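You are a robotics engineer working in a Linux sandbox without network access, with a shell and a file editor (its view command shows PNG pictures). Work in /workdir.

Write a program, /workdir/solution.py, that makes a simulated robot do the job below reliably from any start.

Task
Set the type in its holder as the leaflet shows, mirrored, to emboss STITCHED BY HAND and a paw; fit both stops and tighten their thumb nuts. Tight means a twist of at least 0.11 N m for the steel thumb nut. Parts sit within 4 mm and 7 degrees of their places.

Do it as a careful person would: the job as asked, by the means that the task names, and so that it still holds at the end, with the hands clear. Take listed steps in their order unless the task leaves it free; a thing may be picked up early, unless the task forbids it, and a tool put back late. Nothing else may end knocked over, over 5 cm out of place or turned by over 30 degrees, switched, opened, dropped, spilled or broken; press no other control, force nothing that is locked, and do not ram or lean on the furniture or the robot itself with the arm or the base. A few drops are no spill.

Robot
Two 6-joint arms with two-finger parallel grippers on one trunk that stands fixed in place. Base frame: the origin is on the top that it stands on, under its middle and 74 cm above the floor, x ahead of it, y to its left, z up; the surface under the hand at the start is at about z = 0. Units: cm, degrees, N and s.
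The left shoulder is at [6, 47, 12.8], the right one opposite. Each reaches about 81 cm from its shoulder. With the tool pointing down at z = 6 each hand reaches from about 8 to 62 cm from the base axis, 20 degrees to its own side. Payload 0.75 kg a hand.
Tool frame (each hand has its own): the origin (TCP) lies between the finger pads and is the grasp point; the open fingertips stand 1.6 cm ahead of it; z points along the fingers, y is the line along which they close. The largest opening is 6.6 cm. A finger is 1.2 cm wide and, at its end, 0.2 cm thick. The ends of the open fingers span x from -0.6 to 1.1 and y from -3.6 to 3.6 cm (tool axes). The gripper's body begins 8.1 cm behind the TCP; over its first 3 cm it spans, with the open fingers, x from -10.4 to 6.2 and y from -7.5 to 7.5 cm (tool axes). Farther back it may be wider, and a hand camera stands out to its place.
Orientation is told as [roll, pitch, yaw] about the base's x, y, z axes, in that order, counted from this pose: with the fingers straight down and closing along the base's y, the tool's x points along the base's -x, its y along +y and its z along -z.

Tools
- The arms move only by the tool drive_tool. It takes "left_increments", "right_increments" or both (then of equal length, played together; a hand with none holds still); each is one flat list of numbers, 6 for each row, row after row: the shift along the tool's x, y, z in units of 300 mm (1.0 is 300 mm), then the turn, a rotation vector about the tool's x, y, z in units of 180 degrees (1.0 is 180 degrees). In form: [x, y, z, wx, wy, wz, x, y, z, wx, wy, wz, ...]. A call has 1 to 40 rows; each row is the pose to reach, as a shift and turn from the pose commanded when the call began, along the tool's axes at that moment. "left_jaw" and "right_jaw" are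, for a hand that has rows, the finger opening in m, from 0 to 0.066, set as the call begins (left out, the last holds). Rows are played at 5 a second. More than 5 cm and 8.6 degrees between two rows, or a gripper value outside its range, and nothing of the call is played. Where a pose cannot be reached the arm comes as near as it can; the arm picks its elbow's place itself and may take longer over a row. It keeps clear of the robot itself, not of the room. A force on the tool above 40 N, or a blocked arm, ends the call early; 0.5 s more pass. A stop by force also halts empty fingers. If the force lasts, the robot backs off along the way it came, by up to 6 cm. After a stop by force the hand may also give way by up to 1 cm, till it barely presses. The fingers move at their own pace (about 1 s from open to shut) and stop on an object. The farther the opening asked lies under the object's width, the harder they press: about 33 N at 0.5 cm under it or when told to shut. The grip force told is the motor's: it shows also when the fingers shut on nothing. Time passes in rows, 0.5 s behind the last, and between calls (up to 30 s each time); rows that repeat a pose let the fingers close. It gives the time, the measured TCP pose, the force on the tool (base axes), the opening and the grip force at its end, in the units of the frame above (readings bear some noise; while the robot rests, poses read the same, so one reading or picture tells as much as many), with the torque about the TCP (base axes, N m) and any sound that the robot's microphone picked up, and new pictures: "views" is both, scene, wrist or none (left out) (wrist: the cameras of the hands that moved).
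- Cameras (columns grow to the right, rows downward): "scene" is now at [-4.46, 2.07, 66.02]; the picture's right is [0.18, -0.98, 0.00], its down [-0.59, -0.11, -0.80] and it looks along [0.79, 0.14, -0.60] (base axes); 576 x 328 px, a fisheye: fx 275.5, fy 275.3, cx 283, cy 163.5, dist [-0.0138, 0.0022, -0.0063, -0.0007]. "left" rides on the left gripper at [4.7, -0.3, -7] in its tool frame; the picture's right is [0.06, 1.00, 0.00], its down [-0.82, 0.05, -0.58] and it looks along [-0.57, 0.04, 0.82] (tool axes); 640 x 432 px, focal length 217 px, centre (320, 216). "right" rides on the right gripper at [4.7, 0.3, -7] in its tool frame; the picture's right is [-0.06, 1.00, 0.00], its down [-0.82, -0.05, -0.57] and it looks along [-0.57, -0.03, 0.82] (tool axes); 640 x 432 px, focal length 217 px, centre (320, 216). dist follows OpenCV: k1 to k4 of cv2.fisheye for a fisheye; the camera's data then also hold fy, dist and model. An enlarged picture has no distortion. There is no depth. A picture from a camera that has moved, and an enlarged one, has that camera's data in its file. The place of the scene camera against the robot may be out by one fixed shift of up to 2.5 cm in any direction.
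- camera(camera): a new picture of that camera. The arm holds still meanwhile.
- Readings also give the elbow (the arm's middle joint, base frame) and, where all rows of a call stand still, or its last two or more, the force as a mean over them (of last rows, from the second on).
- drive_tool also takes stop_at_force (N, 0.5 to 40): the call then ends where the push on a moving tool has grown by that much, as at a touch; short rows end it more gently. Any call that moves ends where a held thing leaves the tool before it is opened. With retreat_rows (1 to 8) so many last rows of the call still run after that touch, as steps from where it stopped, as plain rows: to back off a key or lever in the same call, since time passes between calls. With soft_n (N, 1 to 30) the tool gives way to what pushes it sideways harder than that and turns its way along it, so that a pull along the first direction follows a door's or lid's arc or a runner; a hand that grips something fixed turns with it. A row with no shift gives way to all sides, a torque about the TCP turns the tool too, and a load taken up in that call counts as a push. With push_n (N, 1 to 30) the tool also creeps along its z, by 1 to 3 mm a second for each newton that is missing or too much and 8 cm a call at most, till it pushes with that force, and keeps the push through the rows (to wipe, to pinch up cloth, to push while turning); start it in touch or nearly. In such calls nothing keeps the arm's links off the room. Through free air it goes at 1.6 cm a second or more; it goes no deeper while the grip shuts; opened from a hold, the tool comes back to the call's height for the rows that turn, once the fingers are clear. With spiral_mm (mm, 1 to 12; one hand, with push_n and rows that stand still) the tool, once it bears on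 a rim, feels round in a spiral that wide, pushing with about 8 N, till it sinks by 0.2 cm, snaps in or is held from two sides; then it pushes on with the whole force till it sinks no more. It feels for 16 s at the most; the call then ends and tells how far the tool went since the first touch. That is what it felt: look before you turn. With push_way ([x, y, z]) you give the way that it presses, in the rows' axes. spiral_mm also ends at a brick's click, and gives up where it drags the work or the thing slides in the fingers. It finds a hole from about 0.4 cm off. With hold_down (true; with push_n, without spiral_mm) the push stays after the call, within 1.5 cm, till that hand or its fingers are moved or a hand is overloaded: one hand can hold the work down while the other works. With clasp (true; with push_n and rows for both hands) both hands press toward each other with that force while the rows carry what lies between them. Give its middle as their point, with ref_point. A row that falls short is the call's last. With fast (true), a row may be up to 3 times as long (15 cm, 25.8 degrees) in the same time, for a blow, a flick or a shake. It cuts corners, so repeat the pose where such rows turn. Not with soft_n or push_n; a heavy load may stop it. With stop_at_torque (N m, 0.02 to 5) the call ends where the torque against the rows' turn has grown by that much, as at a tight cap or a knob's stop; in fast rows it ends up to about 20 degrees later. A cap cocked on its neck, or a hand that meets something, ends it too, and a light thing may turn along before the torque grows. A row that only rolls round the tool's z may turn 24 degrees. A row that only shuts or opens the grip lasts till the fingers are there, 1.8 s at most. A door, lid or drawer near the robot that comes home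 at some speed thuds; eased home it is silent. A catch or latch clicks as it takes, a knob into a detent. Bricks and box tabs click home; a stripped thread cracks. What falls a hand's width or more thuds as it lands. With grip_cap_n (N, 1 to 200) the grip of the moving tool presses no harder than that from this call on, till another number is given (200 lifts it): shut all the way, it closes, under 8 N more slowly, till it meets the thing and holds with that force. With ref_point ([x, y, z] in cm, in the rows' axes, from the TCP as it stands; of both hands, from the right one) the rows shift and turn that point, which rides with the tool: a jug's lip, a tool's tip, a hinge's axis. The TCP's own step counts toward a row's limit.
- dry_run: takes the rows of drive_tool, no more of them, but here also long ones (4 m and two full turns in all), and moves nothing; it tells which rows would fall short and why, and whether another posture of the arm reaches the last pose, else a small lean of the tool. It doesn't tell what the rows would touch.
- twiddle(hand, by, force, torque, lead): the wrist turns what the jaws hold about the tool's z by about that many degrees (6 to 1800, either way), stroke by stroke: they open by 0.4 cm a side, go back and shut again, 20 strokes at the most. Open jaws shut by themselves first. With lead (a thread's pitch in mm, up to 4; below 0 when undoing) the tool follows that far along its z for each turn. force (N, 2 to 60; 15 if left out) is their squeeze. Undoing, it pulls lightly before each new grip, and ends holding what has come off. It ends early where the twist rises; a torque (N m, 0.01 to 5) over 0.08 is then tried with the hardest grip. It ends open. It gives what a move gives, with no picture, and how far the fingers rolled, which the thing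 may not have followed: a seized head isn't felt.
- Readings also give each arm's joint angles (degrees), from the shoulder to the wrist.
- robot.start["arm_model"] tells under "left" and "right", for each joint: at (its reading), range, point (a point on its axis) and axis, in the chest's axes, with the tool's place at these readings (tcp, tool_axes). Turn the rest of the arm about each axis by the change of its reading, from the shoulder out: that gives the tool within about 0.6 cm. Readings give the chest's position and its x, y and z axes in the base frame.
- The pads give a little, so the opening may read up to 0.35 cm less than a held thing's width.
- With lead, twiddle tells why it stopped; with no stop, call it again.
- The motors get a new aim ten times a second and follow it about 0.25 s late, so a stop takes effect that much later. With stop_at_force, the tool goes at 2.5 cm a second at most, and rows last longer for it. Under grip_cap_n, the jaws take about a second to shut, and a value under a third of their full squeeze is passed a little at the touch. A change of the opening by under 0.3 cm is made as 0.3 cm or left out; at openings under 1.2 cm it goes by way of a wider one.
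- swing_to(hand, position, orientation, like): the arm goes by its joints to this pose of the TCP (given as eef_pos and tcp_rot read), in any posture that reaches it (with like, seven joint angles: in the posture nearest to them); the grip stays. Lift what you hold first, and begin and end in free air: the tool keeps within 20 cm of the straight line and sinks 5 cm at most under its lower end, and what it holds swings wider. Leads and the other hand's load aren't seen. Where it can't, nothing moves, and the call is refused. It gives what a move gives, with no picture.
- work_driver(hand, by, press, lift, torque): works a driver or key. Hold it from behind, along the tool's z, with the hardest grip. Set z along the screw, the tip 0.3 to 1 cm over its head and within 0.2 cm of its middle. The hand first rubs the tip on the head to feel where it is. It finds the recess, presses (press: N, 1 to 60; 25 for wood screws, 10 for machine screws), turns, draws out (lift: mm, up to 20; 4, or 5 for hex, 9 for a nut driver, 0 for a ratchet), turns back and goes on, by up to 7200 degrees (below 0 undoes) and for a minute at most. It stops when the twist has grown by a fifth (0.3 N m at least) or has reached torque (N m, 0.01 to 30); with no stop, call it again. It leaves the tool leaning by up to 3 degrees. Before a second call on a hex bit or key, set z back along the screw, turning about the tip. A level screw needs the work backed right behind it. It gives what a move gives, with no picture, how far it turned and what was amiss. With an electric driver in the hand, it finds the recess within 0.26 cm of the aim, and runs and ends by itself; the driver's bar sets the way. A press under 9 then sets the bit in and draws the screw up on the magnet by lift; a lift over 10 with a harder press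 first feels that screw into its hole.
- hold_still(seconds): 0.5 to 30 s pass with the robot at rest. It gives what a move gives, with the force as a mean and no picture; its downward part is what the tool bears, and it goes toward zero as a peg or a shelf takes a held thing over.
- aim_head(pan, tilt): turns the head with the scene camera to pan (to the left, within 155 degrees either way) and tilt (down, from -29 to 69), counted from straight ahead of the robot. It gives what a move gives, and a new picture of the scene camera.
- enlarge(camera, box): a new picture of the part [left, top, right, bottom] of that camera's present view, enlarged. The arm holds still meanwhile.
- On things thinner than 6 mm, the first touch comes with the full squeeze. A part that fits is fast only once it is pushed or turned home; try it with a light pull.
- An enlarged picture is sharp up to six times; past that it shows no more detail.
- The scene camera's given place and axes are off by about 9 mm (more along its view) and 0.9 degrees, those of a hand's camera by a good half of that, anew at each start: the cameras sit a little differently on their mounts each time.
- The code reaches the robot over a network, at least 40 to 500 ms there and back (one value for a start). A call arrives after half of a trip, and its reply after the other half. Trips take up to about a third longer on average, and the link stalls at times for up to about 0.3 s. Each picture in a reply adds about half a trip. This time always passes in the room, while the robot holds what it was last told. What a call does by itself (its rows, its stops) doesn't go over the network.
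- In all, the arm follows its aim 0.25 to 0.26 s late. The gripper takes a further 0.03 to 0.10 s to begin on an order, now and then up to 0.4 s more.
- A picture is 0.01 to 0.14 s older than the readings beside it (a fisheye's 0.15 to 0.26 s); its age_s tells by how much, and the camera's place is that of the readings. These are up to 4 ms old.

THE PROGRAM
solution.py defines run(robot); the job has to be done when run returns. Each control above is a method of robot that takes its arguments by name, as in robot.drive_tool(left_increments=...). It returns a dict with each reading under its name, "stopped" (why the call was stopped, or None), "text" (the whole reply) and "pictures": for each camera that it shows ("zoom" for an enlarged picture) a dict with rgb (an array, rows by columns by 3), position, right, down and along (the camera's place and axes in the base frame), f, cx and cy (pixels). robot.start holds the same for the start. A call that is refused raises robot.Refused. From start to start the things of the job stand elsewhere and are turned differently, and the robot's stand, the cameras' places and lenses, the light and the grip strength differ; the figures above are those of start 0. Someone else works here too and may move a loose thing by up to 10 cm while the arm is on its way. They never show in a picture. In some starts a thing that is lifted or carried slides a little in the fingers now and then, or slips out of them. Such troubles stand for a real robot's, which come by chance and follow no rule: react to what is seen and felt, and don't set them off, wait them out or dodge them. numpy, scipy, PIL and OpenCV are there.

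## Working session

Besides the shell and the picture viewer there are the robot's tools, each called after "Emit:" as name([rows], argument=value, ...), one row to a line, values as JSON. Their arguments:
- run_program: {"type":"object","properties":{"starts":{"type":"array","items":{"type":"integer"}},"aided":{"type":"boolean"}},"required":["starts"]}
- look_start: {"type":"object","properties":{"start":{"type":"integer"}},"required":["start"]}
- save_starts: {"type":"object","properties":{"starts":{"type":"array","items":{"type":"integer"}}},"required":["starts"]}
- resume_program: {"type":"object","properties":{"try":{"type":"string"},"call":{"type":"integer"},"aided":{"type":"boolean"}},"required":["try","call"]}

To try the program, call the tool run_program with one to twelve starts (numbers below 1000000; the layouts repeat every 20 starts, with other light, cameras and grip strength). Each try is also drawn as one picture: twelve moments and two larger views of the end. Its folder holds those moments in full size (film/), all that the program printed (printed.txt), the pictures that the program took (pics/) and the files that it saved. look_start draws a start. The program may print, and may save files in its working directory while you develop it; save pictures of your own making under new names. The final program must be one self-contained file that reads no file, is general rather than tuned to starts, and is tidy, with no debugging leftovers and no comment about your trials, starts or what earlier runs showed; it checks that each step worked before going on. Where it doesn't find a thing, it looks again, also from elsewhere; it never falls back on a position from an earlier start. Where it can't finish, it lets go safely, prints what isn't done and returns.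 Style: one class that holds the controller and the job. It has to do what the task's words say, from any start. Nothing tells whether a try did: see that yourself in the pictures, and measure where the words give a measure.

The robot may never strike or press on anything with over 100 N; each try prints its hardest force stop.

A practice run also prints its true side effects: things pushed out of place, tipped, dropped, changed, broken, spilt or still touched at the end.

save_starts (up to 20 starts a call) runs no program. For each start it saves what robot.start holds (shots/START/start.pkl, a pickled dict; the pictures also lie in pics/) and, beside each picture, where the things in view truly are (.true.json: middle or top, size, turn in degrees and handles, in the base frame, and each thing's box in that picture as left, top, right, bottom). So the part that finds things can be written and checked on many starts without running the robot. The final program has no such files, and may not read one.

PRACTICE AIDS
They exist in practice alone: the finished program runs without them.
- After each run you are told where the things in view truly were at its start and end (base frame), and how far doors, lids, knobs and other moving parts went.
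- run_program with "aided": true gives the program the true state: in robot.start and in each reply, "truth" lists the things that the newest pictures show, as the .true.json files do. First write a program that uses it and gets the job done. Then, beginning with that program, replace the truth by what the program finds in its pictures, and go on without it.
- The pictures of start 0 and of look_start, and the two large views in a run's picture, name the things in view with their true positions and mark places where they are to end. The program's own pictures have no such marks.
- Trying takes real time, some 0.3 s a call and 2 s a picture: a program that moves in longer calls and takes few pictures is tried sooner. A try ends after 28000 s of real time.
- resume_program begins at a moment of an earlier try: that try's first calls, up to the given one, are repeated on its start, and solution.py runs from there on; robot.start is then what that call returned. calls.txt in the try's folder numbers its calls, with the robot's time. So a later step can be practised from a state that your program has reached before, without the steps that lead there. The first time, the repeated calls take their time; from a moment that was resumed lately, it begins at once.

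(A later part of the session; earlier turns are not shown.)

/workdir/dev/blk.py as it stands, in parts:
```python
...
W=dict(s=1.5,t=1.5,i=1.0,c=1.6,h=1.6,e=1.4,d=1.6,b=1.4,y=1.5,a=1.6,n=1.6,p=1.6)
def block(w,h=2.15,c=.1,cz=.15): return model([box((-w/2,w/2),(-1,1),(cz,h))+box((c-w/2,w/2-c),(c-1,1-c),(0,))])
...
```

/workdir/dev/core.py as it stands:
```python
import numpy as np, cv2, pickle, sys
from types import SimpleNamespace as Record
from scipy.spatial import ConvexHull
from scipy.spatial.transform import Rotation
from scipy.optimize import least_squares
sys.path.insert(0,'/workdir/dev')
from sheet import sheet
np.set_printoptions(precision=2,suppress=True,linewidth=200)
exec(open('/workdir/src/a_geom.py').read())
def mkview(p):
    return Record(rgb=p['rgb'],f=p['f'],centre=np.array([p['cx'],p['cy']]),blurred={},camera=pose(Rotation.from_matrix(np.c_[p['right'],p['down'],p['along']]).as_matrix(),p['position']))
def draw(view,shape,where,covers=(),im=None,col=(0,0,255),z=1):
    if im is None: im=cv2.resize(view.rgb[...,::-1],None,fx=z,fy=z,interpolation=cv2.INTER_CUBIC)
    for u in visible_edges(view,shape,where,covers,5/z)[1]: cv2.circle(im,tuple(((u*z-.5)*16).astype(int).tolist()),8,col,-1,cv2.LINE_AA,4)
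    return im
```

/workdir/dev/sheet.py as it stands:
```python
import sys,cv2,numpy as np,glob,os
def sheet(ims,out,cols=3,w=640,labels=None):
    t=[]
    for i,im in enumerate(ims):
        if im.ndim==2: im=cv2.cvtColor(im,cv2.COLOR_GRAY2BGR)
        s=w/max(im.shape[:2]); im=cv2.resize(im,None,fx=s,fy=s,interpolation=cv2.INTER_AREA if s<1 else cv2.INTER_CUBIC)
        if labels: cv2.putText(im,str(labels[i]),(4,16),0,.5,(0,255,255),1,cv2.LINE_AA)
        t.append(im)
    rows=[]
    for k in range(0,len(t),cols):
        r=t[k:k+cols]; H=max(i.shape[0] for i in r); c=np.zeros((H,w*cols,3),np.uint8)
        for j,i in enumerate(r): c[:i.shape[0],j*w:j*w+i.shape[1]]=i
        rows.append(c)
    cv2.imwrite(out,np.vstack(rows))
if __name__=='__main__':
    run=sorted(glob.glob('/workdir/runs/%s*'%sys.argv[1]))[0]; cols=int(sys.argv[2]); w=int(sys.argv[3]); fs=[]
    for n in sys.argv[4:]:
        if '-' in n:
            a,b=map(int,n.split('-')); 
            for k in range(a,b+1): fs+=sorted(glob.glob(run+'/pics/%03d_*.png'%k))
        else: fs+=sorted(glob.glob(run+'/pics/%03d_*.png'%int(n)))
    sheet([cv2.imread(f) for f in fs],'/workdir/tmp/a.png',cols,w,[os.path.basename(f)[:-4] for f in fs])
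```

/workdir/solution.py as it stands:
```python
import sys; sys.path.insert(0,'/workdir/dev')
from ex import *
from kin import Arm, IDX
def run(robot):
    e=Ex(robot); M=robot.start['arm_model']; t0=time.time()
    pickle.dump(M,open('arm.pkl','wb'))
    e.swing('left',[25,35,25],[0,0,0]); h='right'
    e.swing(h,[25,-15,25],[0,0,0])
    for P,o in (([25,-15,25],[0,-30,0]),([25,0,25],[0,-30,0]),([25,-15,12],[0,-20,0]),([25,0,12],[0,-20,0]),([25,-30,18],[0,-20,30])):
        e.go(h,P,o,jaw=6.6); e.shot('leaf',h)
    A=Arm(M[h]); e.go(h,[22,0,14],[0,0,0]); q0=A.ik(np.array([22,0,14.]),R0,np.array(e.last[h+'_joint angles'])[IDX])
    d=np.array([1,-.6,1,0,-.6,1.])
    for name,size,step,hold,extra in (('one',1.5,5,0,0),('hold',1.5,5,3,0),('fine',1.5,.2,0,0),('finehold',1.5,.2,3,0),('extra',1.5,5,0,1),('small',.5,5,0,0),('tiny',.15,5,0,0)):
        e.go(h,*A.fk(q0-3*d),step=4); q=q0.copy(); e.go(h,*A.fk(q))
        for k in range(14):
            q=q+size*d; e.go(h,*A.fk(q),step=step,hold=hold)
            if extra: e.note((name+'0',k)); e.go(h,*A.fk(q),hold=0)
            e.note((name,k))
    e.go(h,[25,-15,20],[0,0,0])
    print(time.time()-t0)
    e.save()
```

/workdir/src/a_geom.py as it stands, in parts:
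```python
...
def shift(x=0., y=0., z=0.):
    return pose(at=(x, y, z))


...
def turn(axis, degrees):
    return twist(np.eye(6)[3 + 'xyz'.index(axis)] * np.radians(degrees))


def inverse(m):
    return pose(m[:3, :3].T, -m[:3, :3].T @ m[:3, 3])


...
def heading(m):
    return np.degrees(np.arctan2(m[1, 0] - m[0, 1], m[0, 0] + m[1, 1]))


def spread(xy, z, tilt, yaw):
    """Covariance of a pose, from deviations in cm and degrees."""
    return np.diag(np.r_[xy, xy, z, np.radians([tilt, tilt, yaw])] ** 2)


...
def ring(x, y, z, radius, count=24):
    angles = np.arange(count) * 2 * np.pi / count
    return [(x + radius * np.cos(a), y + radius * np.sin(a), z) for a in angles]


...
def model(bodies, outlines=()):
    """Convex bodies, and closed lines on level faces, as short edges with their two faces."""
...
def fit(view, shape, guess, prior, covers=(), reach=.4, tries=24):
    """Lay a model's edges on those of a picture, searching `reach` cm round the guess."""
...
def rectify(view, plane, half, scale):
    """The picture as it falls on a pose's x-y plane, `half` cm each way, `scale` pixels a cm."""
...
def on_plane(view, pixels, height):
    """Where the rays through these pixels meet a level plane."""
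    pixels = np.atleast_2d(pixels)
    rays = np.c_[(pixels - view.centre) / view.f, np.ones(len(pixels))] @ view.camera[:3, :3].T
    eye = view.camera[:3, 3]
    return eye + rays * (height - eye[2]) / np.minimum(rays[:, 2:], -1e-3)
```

View /workdir/tmp/a.png

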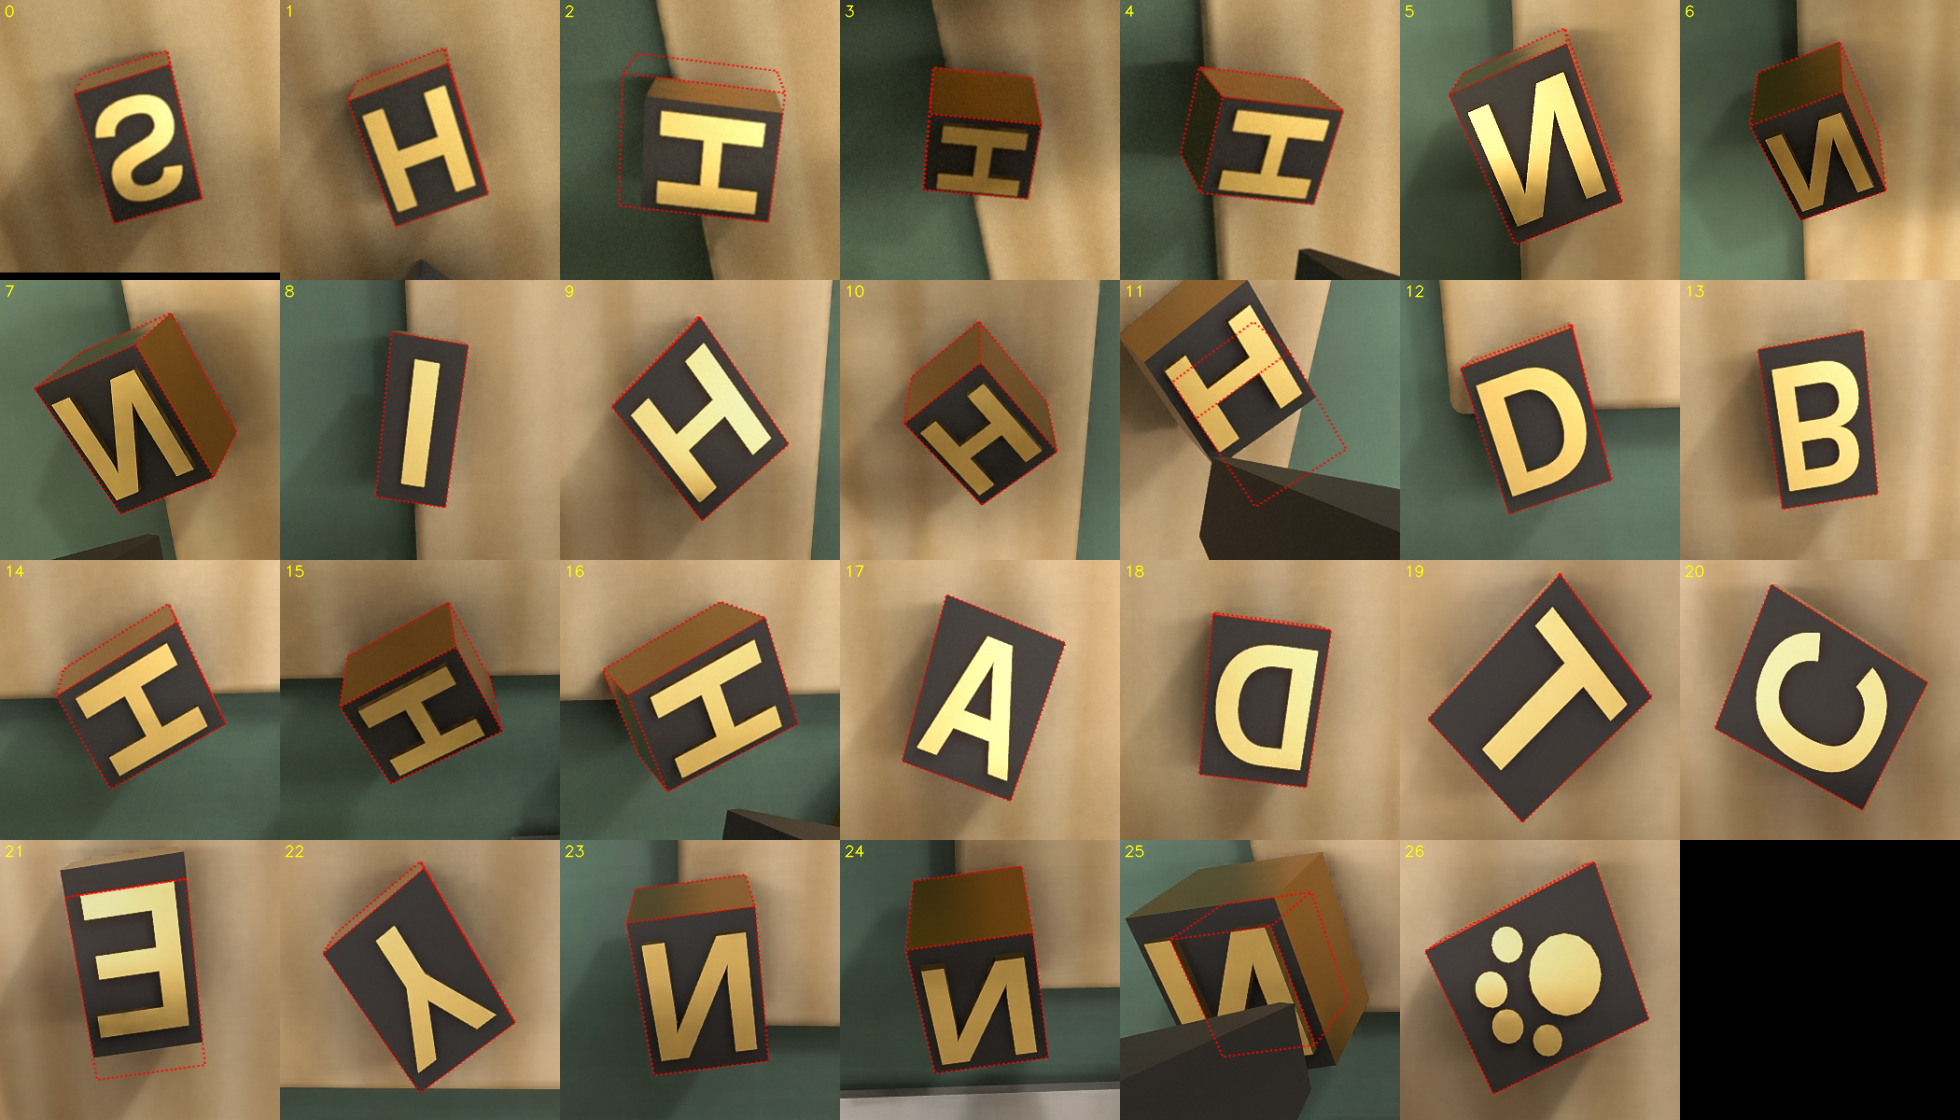

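```bash
cd /workdir/dev; cat > gly.py <<'E'
from core import *
exec(open('blk.py').read().split('ims=[]')[0])
out=pickle.load(open('../tmp/blk.pkl','rb'))
ch,v,P,s,i=out[21]; f=fit(v,block(1.4),P@shift(y=-.28),spread(.1,.3,2,2),reach=.2); print(f.cover); out[21]=(ch,v,f.pose,s,i)
def mask(v,P,z,sc=100):
    r=rectify(v,P@shift(z=z),(1,1.1),sc)[...,0].astype(np.float32); w=np.zeros(r.shape,np.uint8); 
    hi=cv2.dilate(r,np.ones((15,15))); lo=np.percentile(r,15); return r,(r>np.maximum((hi+lo)/2,lo+35)).astype(np.uint8)
ims=[];G={}
for k,(ch,v,P,s,i) in enumerate(out):
    if k in(2,11,25): continue
    eye=inverse(P)@v.camera[:,3]; r,m=mask(v,P,2.3); w=W[ch]; m[:,:int(100-w*50+6)]=0; m[:,int(100+w*50-6):]=0; m[:20]=0; m[-20:]=0
    ys,xs=np.nonzero(m); print(k,ch,'slope',eye[:2]/(eye[2]-2.3),'x %.3f %.3f  y %.3f %.3f'%((xs.min()-100)/100,(xs.max()+1-100)/100,(ys.min()-110)/100,(ys.max()+1-110)/100),'cen %.3f %.3f'%((xs.mean()-99.5)/100,(ys.mean()-109.5)/100))
    if ch not in G or k in(9,18,23): G[ch]=m
ims=[np.dstack([m*255,m*255,m[::-1,::-1]*255])[::-1].copy() for m in G.values()]
sheet(ims,'../tmp/a.png',6,330,list(G)); pickle.dump(G,open('../tmp/gly.pkl','wb'))
E
python3 gly.py
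```

```text
0.6046968443012597
0 s slope [-0.06 -0.18] x -0.610 0.600  y -0.760 0.760 cen -0.020 -0.016
1 h slope [-0.06 -0.2 ] x -0.660 0.660  y -0.760 0.770 cen -0.003 0.004
3 h slope [-0.58 -0.08] x -0.680 0.740  y -0.900 0.900 cen 0.023 0.021
4 h slope [-0.3  -0.36] x -0.670 0.670  y -0.760 0.770 cen -0.000 0.012
5 n slope [0.1  0.18] x -0.660 0.660  y -0.750 0.760 cen -0.001 0.001
6 n slope [0.23 0.55] x -0.660 0.660  y -0.760 0.760 cen -0.001 -0.004
7 n slope [0.46 0.19] x -0.740 0.660  y -0.900 0.900 cen -0.014 0.002
8 i slope [-0.01 -0.09] x -0.170 0.160  y -0.750 0.760 cen -0.003 -0.000
9 h slope [0.04 0.09] x -0.660 0.660  y -0.760 0.750 cen 0.007 0.001
10 h slope [0.3 0.4] x -0.660 0.660  y -0.760 0.760 cen 0.001 0.002
12 d slope [-0.07 -0.1 ] x -0.660 0.650  y -0.750 0.760 cen 0.066 0.003
13 b slope [-0.   -0.08] x -0.560 0.550  y -0.750 0.760 cen 0.052 -0.002
14 h slope [-0.22  0.08] x -0.660 0.650  y -0.750 0.760 cen -0.005 0.005
15 h slope [-0.47  0.22] x -0.660 0.740  y -0.810 0.880 cen 0.001 0.006
16 h slope [-0.36 -0.19] x -0.660 0.660  y -0.750 0.760 cen -0.005 0.005
17 a slope [-0.03  0.07] x -0.650 0.650  y -0.750 0.760 cen 0.001 -0.062
18 d slope [-0.04  0.09] x -0.650 0.660  y -0.760 0.750 cen 0.074 -0.002
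19 t slope [-0.08  0.11] x -0.600 0.600  y -0.750 0.760 cen 0.001 0.217
20 c slope [-0.08 -0.05] x -0.650 0.650  y -0.750 0.750 cen 0.087 0.001
21 e slope [0.04 0.1 ] x -0.640 0.640  y -0.900 0.900 cen 0.072 -0.165
22 y slope [-0.07 -0.14] x -0.600 0.590  y -0.750 0.750 cen -0.001 0.126
23 n slope [0.03 0.32] x -0.650 0.650  y -0.750 0.760 cen -0.001 -0.001
24 n slope [0.08 0.69] x -0.650 0.740  y -0.900 0.760 cen 0.000 -0.005
26 p slope [ 0.09 -0.04] x -0.680 0.670  y -0.700 0.680 cen -0.001 -0.028
```

View /workdir/tmp/a.png

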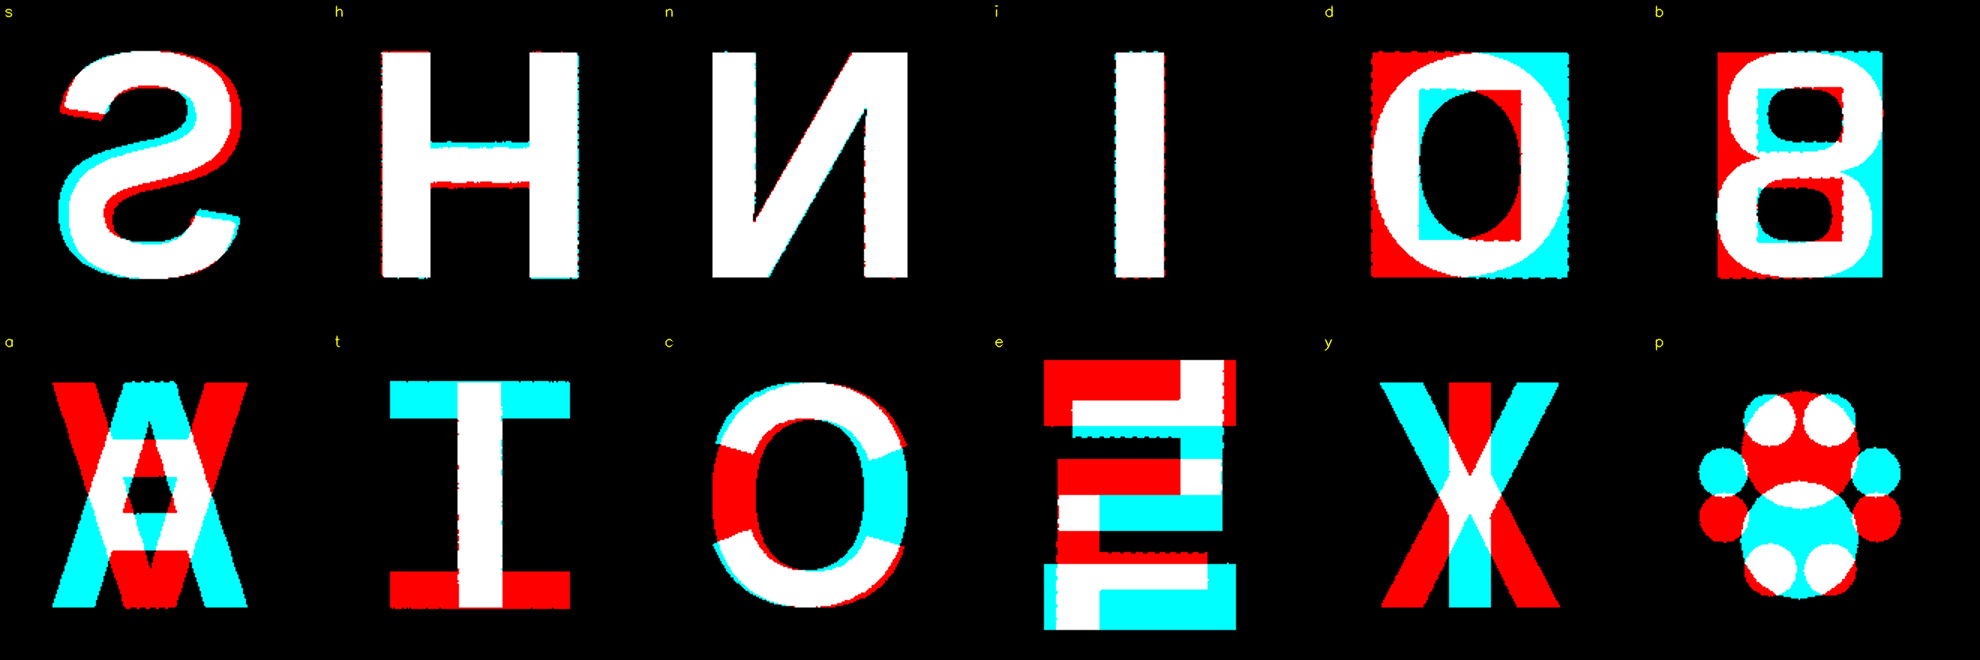

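```bash
cd /workdir/dev; sed -i 's/P@shift(y=-.28)/P@shift(y=.28)/' gly.py; python3 gly.py | grep " e "; cat > gly2.py <<'E'
from core import *
G=pickle.load(open('../tmp/gly.pkl','rb')); ims=[]
for ch,m in G.items():
    big=(cv2.GaussianBlur(cv2.resize(m.astype(np.float32),None,fx=4,fy=4),(0,0),3)>.53).astype(np.uint8)
    cs,_=cv2.findContours(big,cv2.RETR_LIST,cv2.CHAIN_APPROX_NONE); out=[]
    for c in cs:
        if cv2.contourArea(c)<500: continue
        p=(cv2.approxPolyDP(c,7 if ch in 'hnitaye' else 5,True)[:,0]+.5)/4-[100,110]; out.append(' '.join('%d,%d'%tuple(np.round(q)) for q in p))
        if ch=='p': e=cv2.fitEllipse(c); print((np.array(e[0])+.5)/4-[100,110],np.array(e[1])/8)
    print(ch,' | '.join(out))
seen={}
for s in (4,2):
    for l in pickle.load(open(f'../runs/008_start{s}/log.pkl','rb')):
        for t in l.get('truth') or []:
            if 'letter' not in t['name']: seen[t['name']+str(t['centre'])]={k:v for k,v in t.items() if k!='box'}
for v in seen.values(): print(v)
E
python3 gly2.py
```

```text
21 e slope [0.04 0.09] x -0.550 0.560  y -0.760 0.750 cen 0.108 -0.009
s -33,-72 -45,-65 -53,-57 -58,-50 -61,-38 -61,-24 -56,-10 -49,-1 -37,7 6,18 17,23 24,30 25,39 24,44 17,50 5,53 -7,53 -21,48 -30,34 -47,36 -57,40 -54,51 -43,65 -28,73 -12,76 6,76 30,71 41,64 47,58 53,47 54,25 49,13 41,4 26,-5 -21,-18 -29,-25 -31,-34 -27,-45 -12,-51 9,-51 19,-48 28,-40 33,-30 59,-35 60,-39 58,-47 45,-63 27,-73 11,-76 -13,-76
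h -64,-74 -65,74 -33,74 -32,15 31,15 33,17 33,74 64,75 65,-75 34,-75 32,-11 -32,-12 -33,-74
n -64,-75 -65,74 -36,74 -37,-38 28,74 64,75 65,-74 38,-75 36,-73 37,37 -27,-74
i -15,-75 -17,-72 -17,73 -15,75 11,76 16,74 16,-74
d -5,-49 10,-51 32,-51 34,-49 35,41 33,50 5,50 -10,46 -25,34 -30,25 -34,5 -31,-21 -21,-39 | -36,-63 -48,-52 -56,-40 -64,-16 -64,19 -60,33 -52,47 -42,58 -34,64 -15,72 2,75 65,74 65,-74 60,-76 -5,-75 -25,-70
b -19,23 -14,18 -4,15 27,15 29,22 29,51 -3,52 -14,49 -19,45 -22,33 | -25,-44 -18,-49 -7,-51 27,-51 29,-46 29,-10 22,-8 -2,-8 -20,-12 -26,-18 -29,-27 -28,-37 | -37,-68 -50,-55 -56,-36 -54,-18 -48,-8 -39,0 -28,4 -39,12 -46,22 -48,46 -43,59 -34,68 -15,75 54,75 55,-74 -13,-75 -26,-73
a 17,-12 -1,48 -18,-11 | -64,-75 -17,74 16,75 65,-74 37,-74 24,-37 -24,-37 -37,-74
t -13,-75 -15,-56 -14,50 -59,51 -60,75 58,75 59,51 15,50 15,-74
c -23,-73 -39,-66 -49,-58 -59,-45 -64,-33 -40,-23 -31,-39 -18,-48 -11,-50 4,-50 18,-45 29,-33 35,-16 36,11 31,31 20,45 2,51 -9,51 -22,47 -32,39 -38,28 -62,34 -62,40 -52,56 -36,69 -16,75 10,75 21,73 36,66 45,59 52,51 60,37 65,15 65,-14 62,-29 57,-41 49,-53 37,-64 13,-74 -9,-75
e -54,-75 -55,-53 -53,-51 27,-50 26,-12 -44,-12 -46,-6 -45,11 -43,13 25,12 27,15 27,48 21,50 -49,49 -51,51 -51,73 55,74 54,-75
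y -13,-75 -14,-14 -60,74 -31,74 0,13 31,74 58,75 59,72 14,-13 14,-74
[-20.22  49.88] [17.15 17.17]
[19.72 49.94] [17.3  17.34]
[50.58 15.03] [16.29 16.42]
[-51.06  14.9 ] [16.08 16.24]
[ -0.23 -29.98] [38.87 38.99]
p -26,33 -31,36 -37,44 -37,56 -29,65 -24,67 -15,67 -9,63 -5,58 -3,51 -6,40 -11,35 -15,33 | 19,32 7,38 3,43 2,51 7,62 14,67 21,67 26,66 33,61 37,54 37,46 30,36 | 51,-1 45,-1 39,3 34,12 35,21 38,25 44,30 50,32 57,31 62,27 67,17 67,10 63,4 58,0 | -51,-2 -57,-1 -63,4 -67,15 -63,26 -58,30 -52,31 -40,27 -35,16 -35,10 -40,3 | -1,-69 -15,-67 -28,-58 -37,-45 -40,-30 -37,-15 -29,-3 -15,7 0,9 15,7 29,-4 37,-16 39,-32 37,-44 27,-58 15,-67
{'name': 'type holder', 'centre': [32.5, -2.0, 1.4], 'size': [18.8, 9.2, 2.7], 'yaw': -90.0, 'tilt': 0, 'foot_top_z': [0.0, 2.7]}
{'name': 'space block', 'centre': [43.8, 17.1, 1.7], 'size': [0.8, 2.0, 1.9], 'yaw': -32.0, 'tilt': 0, 'foot_top_z': [0.8, 2.7]}
{'name': 'type holder', 'centre': [31.1, 3.1, 1.4], 'size': [18.8, 9.2, 2.7], 'yaw': 9.0, 'tilt': 0, 'foot_top_z': [0.0, 2.7]}
{'name': 'space block', 'centre': [27.2, 25.4, 1.7], 'size': [0.8, 2.0, 1.9], 'yaw': -93.0, 'tilt': 0, 'foot_top_z': [0.8, 2.7]}
```

```bash
cd /workdir/dev; cat > stopnut.py <<'E'
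from core import *
L=[l for l in pickle.load(open(f'../runs/008_start4/log.pkl','rb')) if l['pic'] is not None]
def stop(g):
    n,t,w,r=g['nose'],g['tail'],g['w'],g['r']
    arc=[(-t+r-r*np.sin(a),w-r+r*np.cos(a)) for a in np.radians([0,30,60,90])]
    return model([[(x,s*y,z) for x,y in arc+[(n,w)] for s in(-1,1) for z in(0,g['h'])]],[(ring(0,0,g['h'],g['hole'],16),1)])
def nut(g):
    return model([ring(0,0,g['c'],g['R'])+ring(0,0,g['h']-g['c'],g['R'])+ring(0,0,0,g['r'])+ring(0,0,g['h'],g['r'])],[(ring(0,0,g['h'],g['a']),1),(ring(0,0,g['h']-g['a']+g['b'],g['b']),1)])
def tune(mk,g,obs,fixed=()):
    def score(g,upd=False):
        M=mk(g); s=0
        for o in obs:
            f=fit(o[0],M,o[1],o[2],reach=.05,tries=1); s+=f.cover
            if upd: o[1]=f.pose
        return s
    for st in (.06,.04,.03,.02,.02,.01,.01,.005):
        best=score(g,True); best=score(g)
        for k in g:
            if k in fixed: continue
            for d in (st,-st,2*st,-2*st):
                h=dict(g); h[k]+=d
                try: s=score(h)
                except Exception: continue
                if s>best: best,g=s,h
    print({k:round(v,3) for k,v in g.items()},best/len(obs)); [print(o[1][:3,3],heading(o[1])) for o in obs]; return g
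ims=[]
g=dict(nose=3.6,tail=1.1,w=1.,r=.4,h=1.,hole=.34); obs=[]
for i,z,hole in ((10,.33,(236,334)),(11,.43,(260,301)),(12,.32,(242,307)),(19,.76,(326,151)),(20,.57,(349,175)),(21,.83,(321,190))):
    v=mkview(L[i]['pic']); P=on_plane(v,hole,z+1)[0]; r=v.rgb.astype(int); ys,xs=np.nonzero(r[...,2]>r[...,0]+15); C=on_plane(v,[xs.mean(),ys.mean()],z+1)[0]-P
    G=shift(P[0],P[1],z)@turn('z',np.degrees(np.arctan2(C[1],C[0]))); f=fit(v,stop(g),G,spread(.2,.02,2,5),reach=.3); obs.append([v,f.pose,spread(.1,.003,1,2)]); print(i,heading(f.pose),L[i]['tag'])
g=tune(stop,g,obs); ims+=[draw(o[0],stop(g),o[1]) for o in obs]
g=dict(R=.98,r=.9,c=.08,h=1.2,a=.41,b=.31); obs=[]
for i,z,hole in ((22,.76,(256,213)),(23,.57,(287,210)),(24,.83,(263,235))):
    v=mkview(L[i]['pic']); P=on_plane(v,hole,z+1.2)[0]; f=fit(v,nut(g),shift(P[0],P[1],z),spread(.2,.02,2,.1),reach=.2); obs.append([v,f.pose,spread(.1,.003,1,.1)])
g=tune(nut,g,obs); ims+=[draw(o[0],nut(g),o[1]) for o in obs]
sheet(ims,'../tmp/a.png',3,640)
E
python3 stopnut.py
```

```text
10 138.08917709187403 ('stop', [42.4, -37.7, 1.3], 135, 0, 'right', 0)
11 138.47321386152433 ('stop', [42.4, -37.7, 1.3], 135, 0, 'right', 1)
12 138.9709716369378 ('stop', [42.4, -37.7, 1.3], 135, 0, 'right', 2)
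19 -54.330358541587394 ('stop', [30.6, 18.7, 1.3], -59, 0, 'left', 0)
20 -54.25432153558633 ('stop', [30.6, 18.7, 1.3], -59, 0, 'left', 1)
21 -54.203162052828745 ('stop', [30.6, 18.7, 1.3], -59, 0, 'left', 2)
{'nose': 3.425, 'tail': 1.025, 'w': 1.0, 'r': 0.41, 'h': 0.855, 'hole': 0.0} 0.7811573401930931
[ 44.01 -38.92   0.31] 138.39068544534234
[ 44.06 -38.58   0.43] 138.78429659766044
[ 43.81 -38.81   0.32] 138.4762634781728
[29.83 18.74  0.76] -54.312050601711654
[29.71 19.01  0.57] -53.983529623354656
[30.1  18.76  0.84] -54.25874802077504
{'R': 0.97, 'r': 0.96, 'c': 0.02, 'h': 1.225, 'a': 0.31, 'b': 0.27} 0.6010661343573053
[39.56 17.13  0.76] -0.0058212276836417534
[39.4  17.4   0.58] -0.010500766211643907
[39.79 17.27  0.82] -0.008443501107012372
```

View /workdir/tmp/a.png

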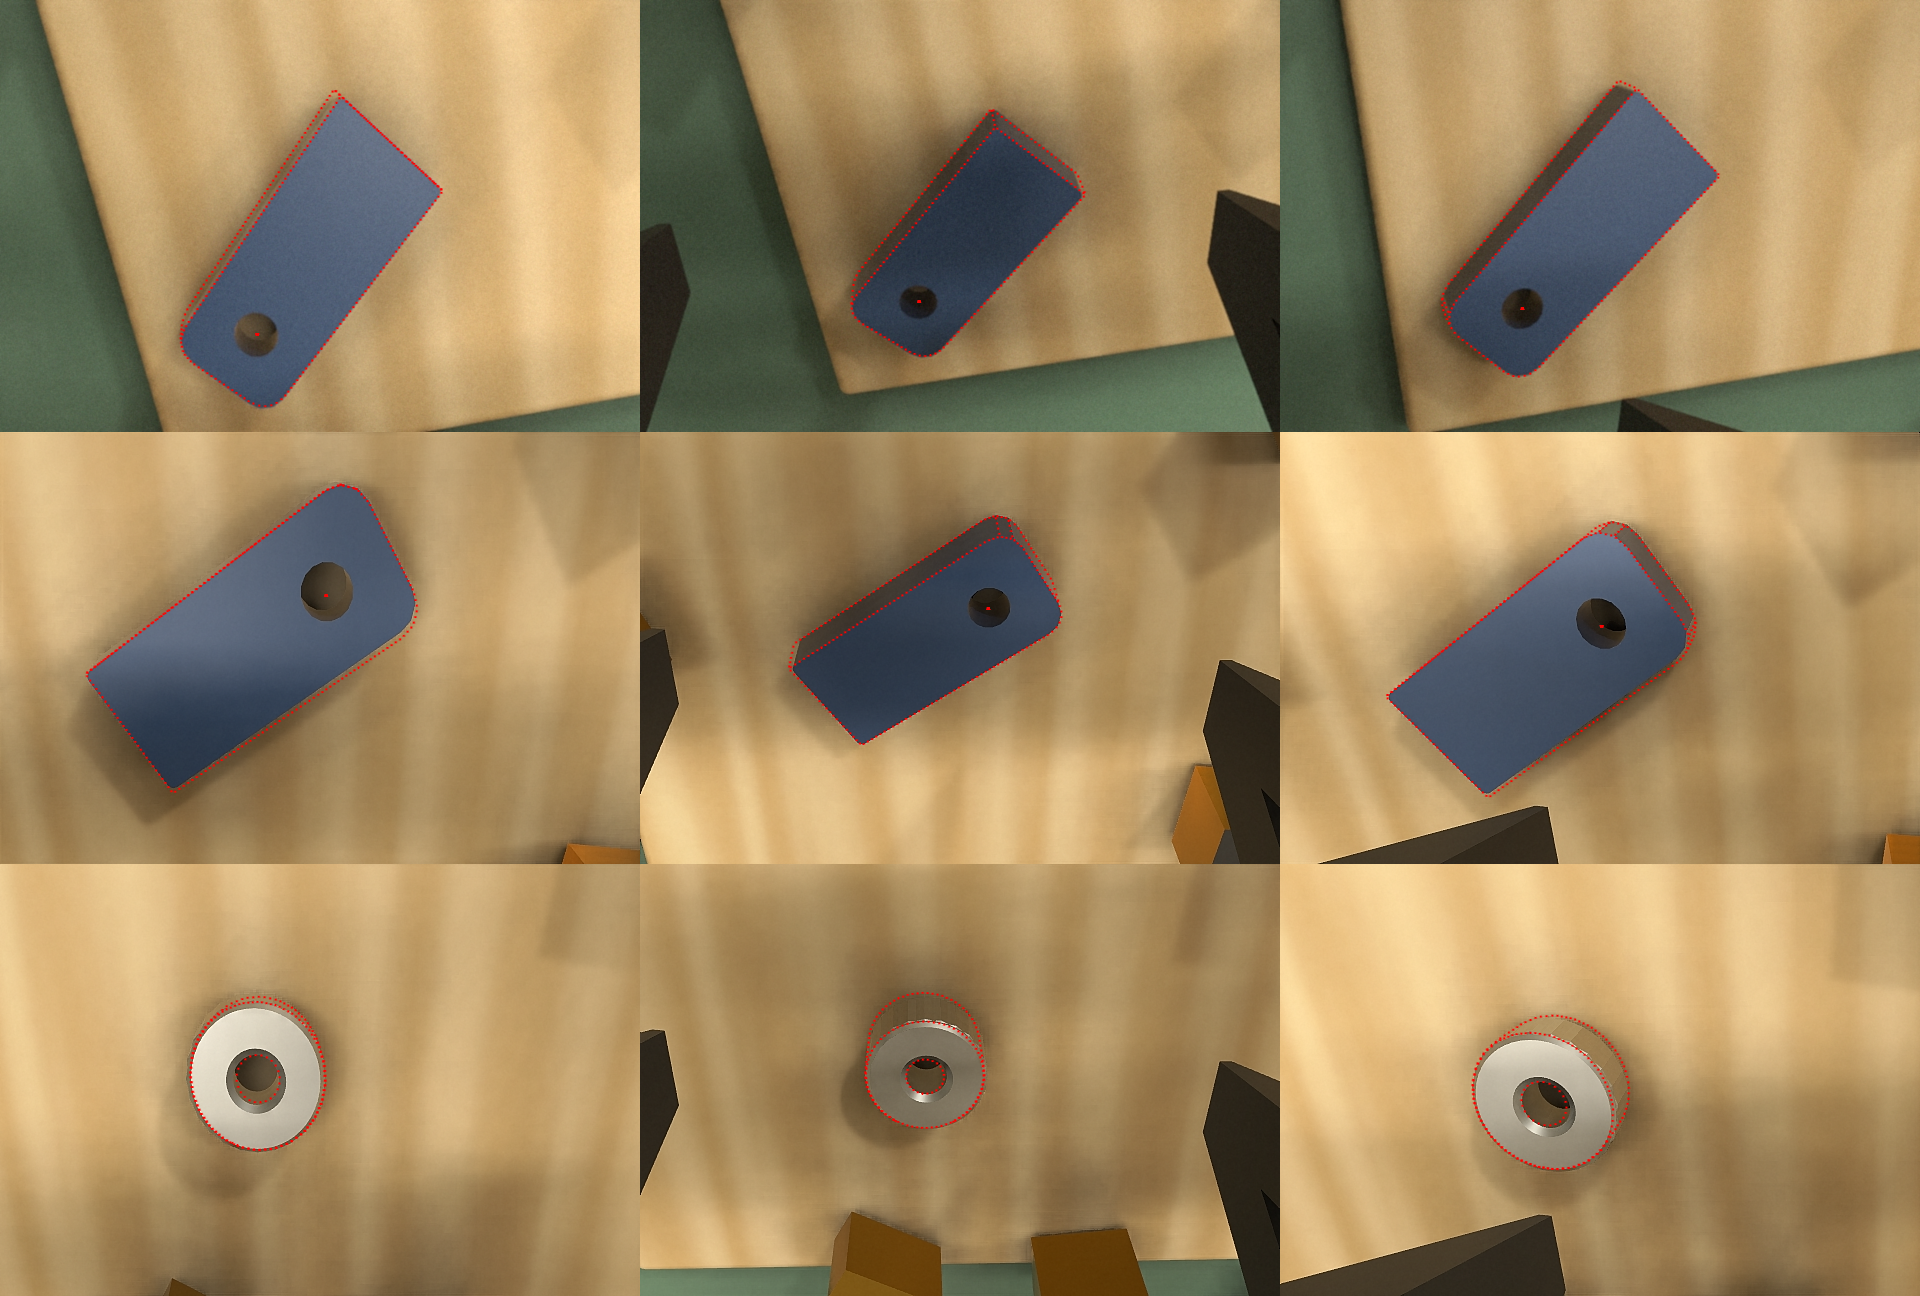

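```bash
cd /workdir/dev; cat > stopnut2.py <<'E'
from core import *
L=[l for l in pickle.load(open(f'../runs/008_start4/log.pkl','rb')) if l['pic'] is not None]
tilt=turn('y',2.5)@turn('x',-1.9); ims=[]
def grid(r,sc,half):
    r=r[...,::-1].copy()
    for x in np.arange(-3,3.1,.5): cv2.line(r,(int((x+half[0])*sc),0),(int((x+half[0])*sc),2000),(0,0,255),1); cv2.line(r,(0,int((x+half[1])*sc)),(2000,int((x+half[1])*sc)),(0,0,255),1)
    return r
for i,z,hole in ((19,.76,(326,151)),(20,.57,(349,175)),(21,.83,(321,190))):
    v=mkview(L[i]['pic']); P=on_plane(v,hole,z+1)[0]; G=shift(*P)@tilt@turn('z',-54.3)@shift(x=1.2); r=rectify(v,G,(3,1.5),100); m=(r[...,2].astype(int)>r[...,0]+8).astype(np.uint8); m=cv2.morphologyEx(m,cv2.MORPH_OPEN,np.ones((5,5)))
    cs=sorted(cv2.findContours(m,cv2.RETR_LIST,cv2.CHAIN_APPROX_NONE)[0],key=cv2.contourArea)[::-1]; print(cv2.minAreaRect(cs[0]),cv2.fitEllipse(cs[1])); ims.append(grid(r,100,(3,1.5)))
for i,z,hole in ((22,.76,(256,213)),(23,.57,(287,210)),(24,.83,(263,235))):
    v=mkview(L[i]['pic']); P=on_plane(v,hole,z+1.2)[0]; r=rectify(v,shift(*P)@tilt,(1.5,1.5),200); ims.append(grid(r,200,(1.5,1.5)))
sheet(ims,'../tmp/a.png',3,600)
E
python3 stopnut2.py
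```

```text
((303.5, 159.0), (190.0, 435.0), 90.0) ((183.99758911132812, 159.53524780273438), (70.77075958251953, 71.76007080078125), 87.00236511230469)
((299.4999694824219, 149.99998474121094), (434.99993896484375, 191.99996948242188), 0.0) ((179.7243194580078, 150.4009552001953), (68.01399993896484, 71.3497543334961), 54.17660903930664)
((300.4999694824219, 151.99998474121094), (436.99993896484375, 189.99996948242188), -0.0) ((180.3418731689453, 151.66160583496094), (67.96895599365234, 71.28524780273438), 9.277724266052246)
```

View /workdir/tmp/a.png

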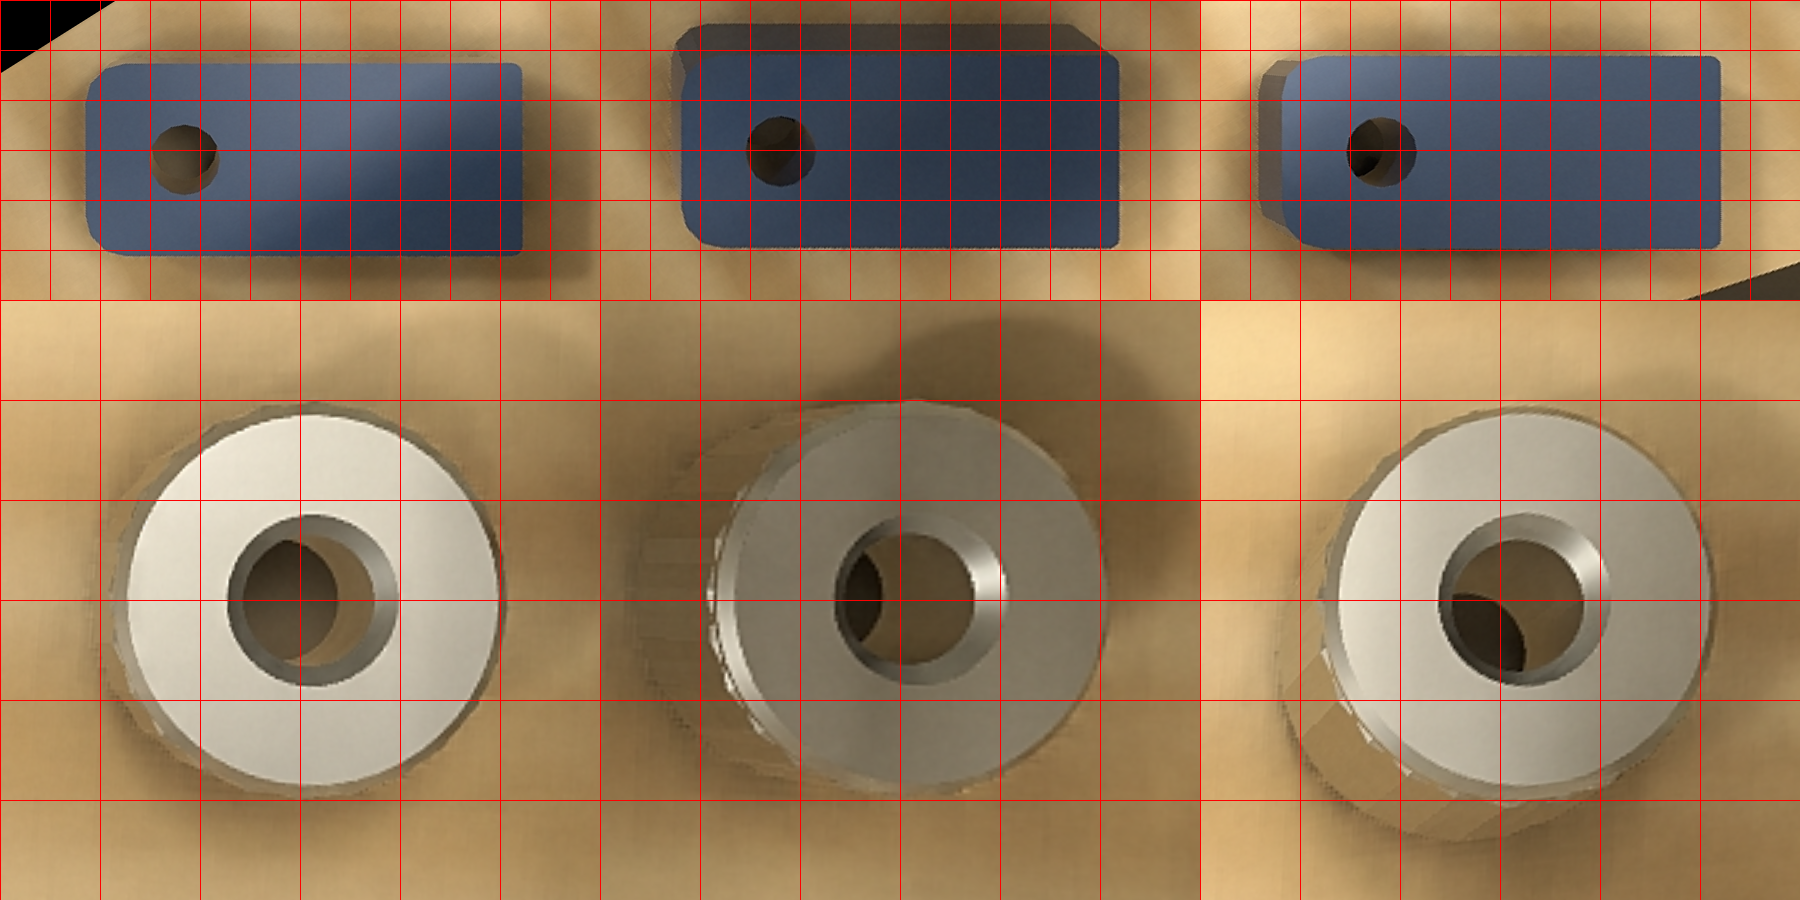

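```bash
cd /workdir
python3 - <<'E'
import pickle,numpy as np
L=pickle.load(open('runs/004_start4/log.pkl','rb'))
for l in L[:2]: print({k:v for k,v in l['pic'].items() if k!='rgb'},l['pic']['rgb'].shape,l['pic']['rgb'].dtype); 
print(l['state'])
S=pickle.load(open('shots/3/start.pkl','rb')); print(S.keys()); print({k:v for k,v in S['pictures']['left'].items() if k!='rgb'})
for s in range(0,20,3):
    S=pickle.load(open(f'shots/{s}/start.pkl','rb')); print(S['left_eef_pos'],S['right_eef_pos'],S['chest position'],S['chest axes'][0],S['arm_model']['left']['point'][1],S['pictures']['left']['f'],S['pictures']['left']['cx'])
E
```

```text
{'position': array([27.22, -3.93, 20.44]), 'right': array([ 0.0584,  0.9982, -0.0166]), 'down': array([ 0.8232, -0.0388,  0.5663]), 'along': array([ 0.5646, -0.0467, -0.824 ]), 'f': 216.7, 'cx': 320.0, 'cy': 216.0, 'age_s': 0.03} (432, 640, 3) uint8
{'position': array([27.22, -3.93, 20.45]), 'right': array([ 0.0584,  0.9982, -0.0165]), 'down': array([ 0.8232, -0.0388,  0.5664]), 'along': array([ 0.5647, -0.0467, -0.824 ]), 'f': 425.5, 'cx': 259.1, 'cy': 369.2, 'age_s': 0.027} (432, 640, 3) uint8
{'stopped': None, 'clock': 3.0, 'left_eef_pos': [25.12, 34.81, 24.59], 'left_tcp_rot': [0.7, 1.0, -0.2], 'left_force': [5.3, -5.0, 4.4], 'left_wrist_torque': [0.05, 0.14, 0.01], 'left_finger_gap': 6.6, 'left_finger_force': 0.1, 'left_joint angles': [32.6, -24.1, 0.0, 110.5, 0.0, 94.9, 32.3], 'left_elbow': [0.18, 50.69, 42.59], 'right_eef_pos': [31.96, -4.47, 13.42], 'right_tcp_rot': [-1.0, 0.7, 0.1], 'right_force': [-6.6, -10.3, -1.9], 'right_wrist_torque': [-0.21, 0.05, 0.05], 'right_finger_gap': 6.6, 'right_finger_force': 0.1, 'right_joint angles': [58.6, 30.5, 0.0, 63.8, 0.1, 86.9, 58.4], 'right_elbow': [16.61, -29.6, 35.62], 'chest position': [0.01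, -0.0, 12.81], 'chest axes': [[1.0, 0.0, 0.0], [0.0, 1.0, 0.0], [0.0, 0.0, 1.0]], 'head pan, tilt': [-13.3, 50.4]}
dict_keys(['stopped', 'text', 'clock', 'left_eef_pos', 'left_tcp_rot', 'left_force', 'left_wrist_torque', 'left_finger_gap', 'left_finger_force', 'left_joint angles', 'left_elbow', 'right_eef_pos', 'right_tcp_rot', 'right_force', 'right_wrist_torque', 'right_finger_gap', 'right_finger_force', 'right_joint angles', 'right_elbow', 'chest position', 'chest axes', 'head pan, tilt', 'pictures', 'arm_model'])
{'position': array([30.48,  3.82, 28.35]), 'right': array([-0.0588,  0.9982,  0.012 ]), 'down': array([0.8204, 0.0415, 0.5702]), 'along': array([ 0.5687,  0.0434, -0.8214]), 'f': 216.7, 'cx': 320.0, 'cy': 216.0, 'age_s': 0.039}
[34.36, 8.61, 21.17] [28.53, -21.04, 30.23] [-0.02, 0.01, 12.82] [1.0, -0.0002, 0.0] [6.0, 47.0, 0.0] 216.7 320.0
[35.19, 4.28, 21.2] [26.94, -23.0, 32.12] [-0.02, 0.01, 12.79] [1.0, -0.0002, 0.0] [6.0, 47.0, 0.0] 216.7 320.0
[34.84, 6.73, 23.99] [31.63, -15.97, 21.4] [0.0, -0.0, 12.81] [1.0, -0.0002, 0.0] [6.0, 47.0, 0.0] 216.7 320.0
[35.34, 2.5, 21.13] [38.36, -28.39, 21.44] [0.01, 0.0, 12.79] [1.0, -0.0002, 0.0] [6.0, 47.0, 0.0] 216.7 320.0
[34.47, 8.11, 21.07] [38.14, -24.46, 21.27] [0.01, 0.0, 12.8] [1.0, -0.0002, 0.0] [6.0, 47.0, 0.0] 216.7 320.0
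[34.22, 9.12, 21.27] [33.06, -25.72, 27.61] [-0.0, -0.0, 12.82] [1.0, -0.0002, 0.0] [6.0, 47.0, 0.0] 216.7 320.0
[35.09, 5.12, 21.18] [32.36, -26.6, 28.3] [-0.01, -0.0, 12.8] [1.0, -0.0002, 0.0] [6.0, 47.0, 0.0] 216.7 320.0
```

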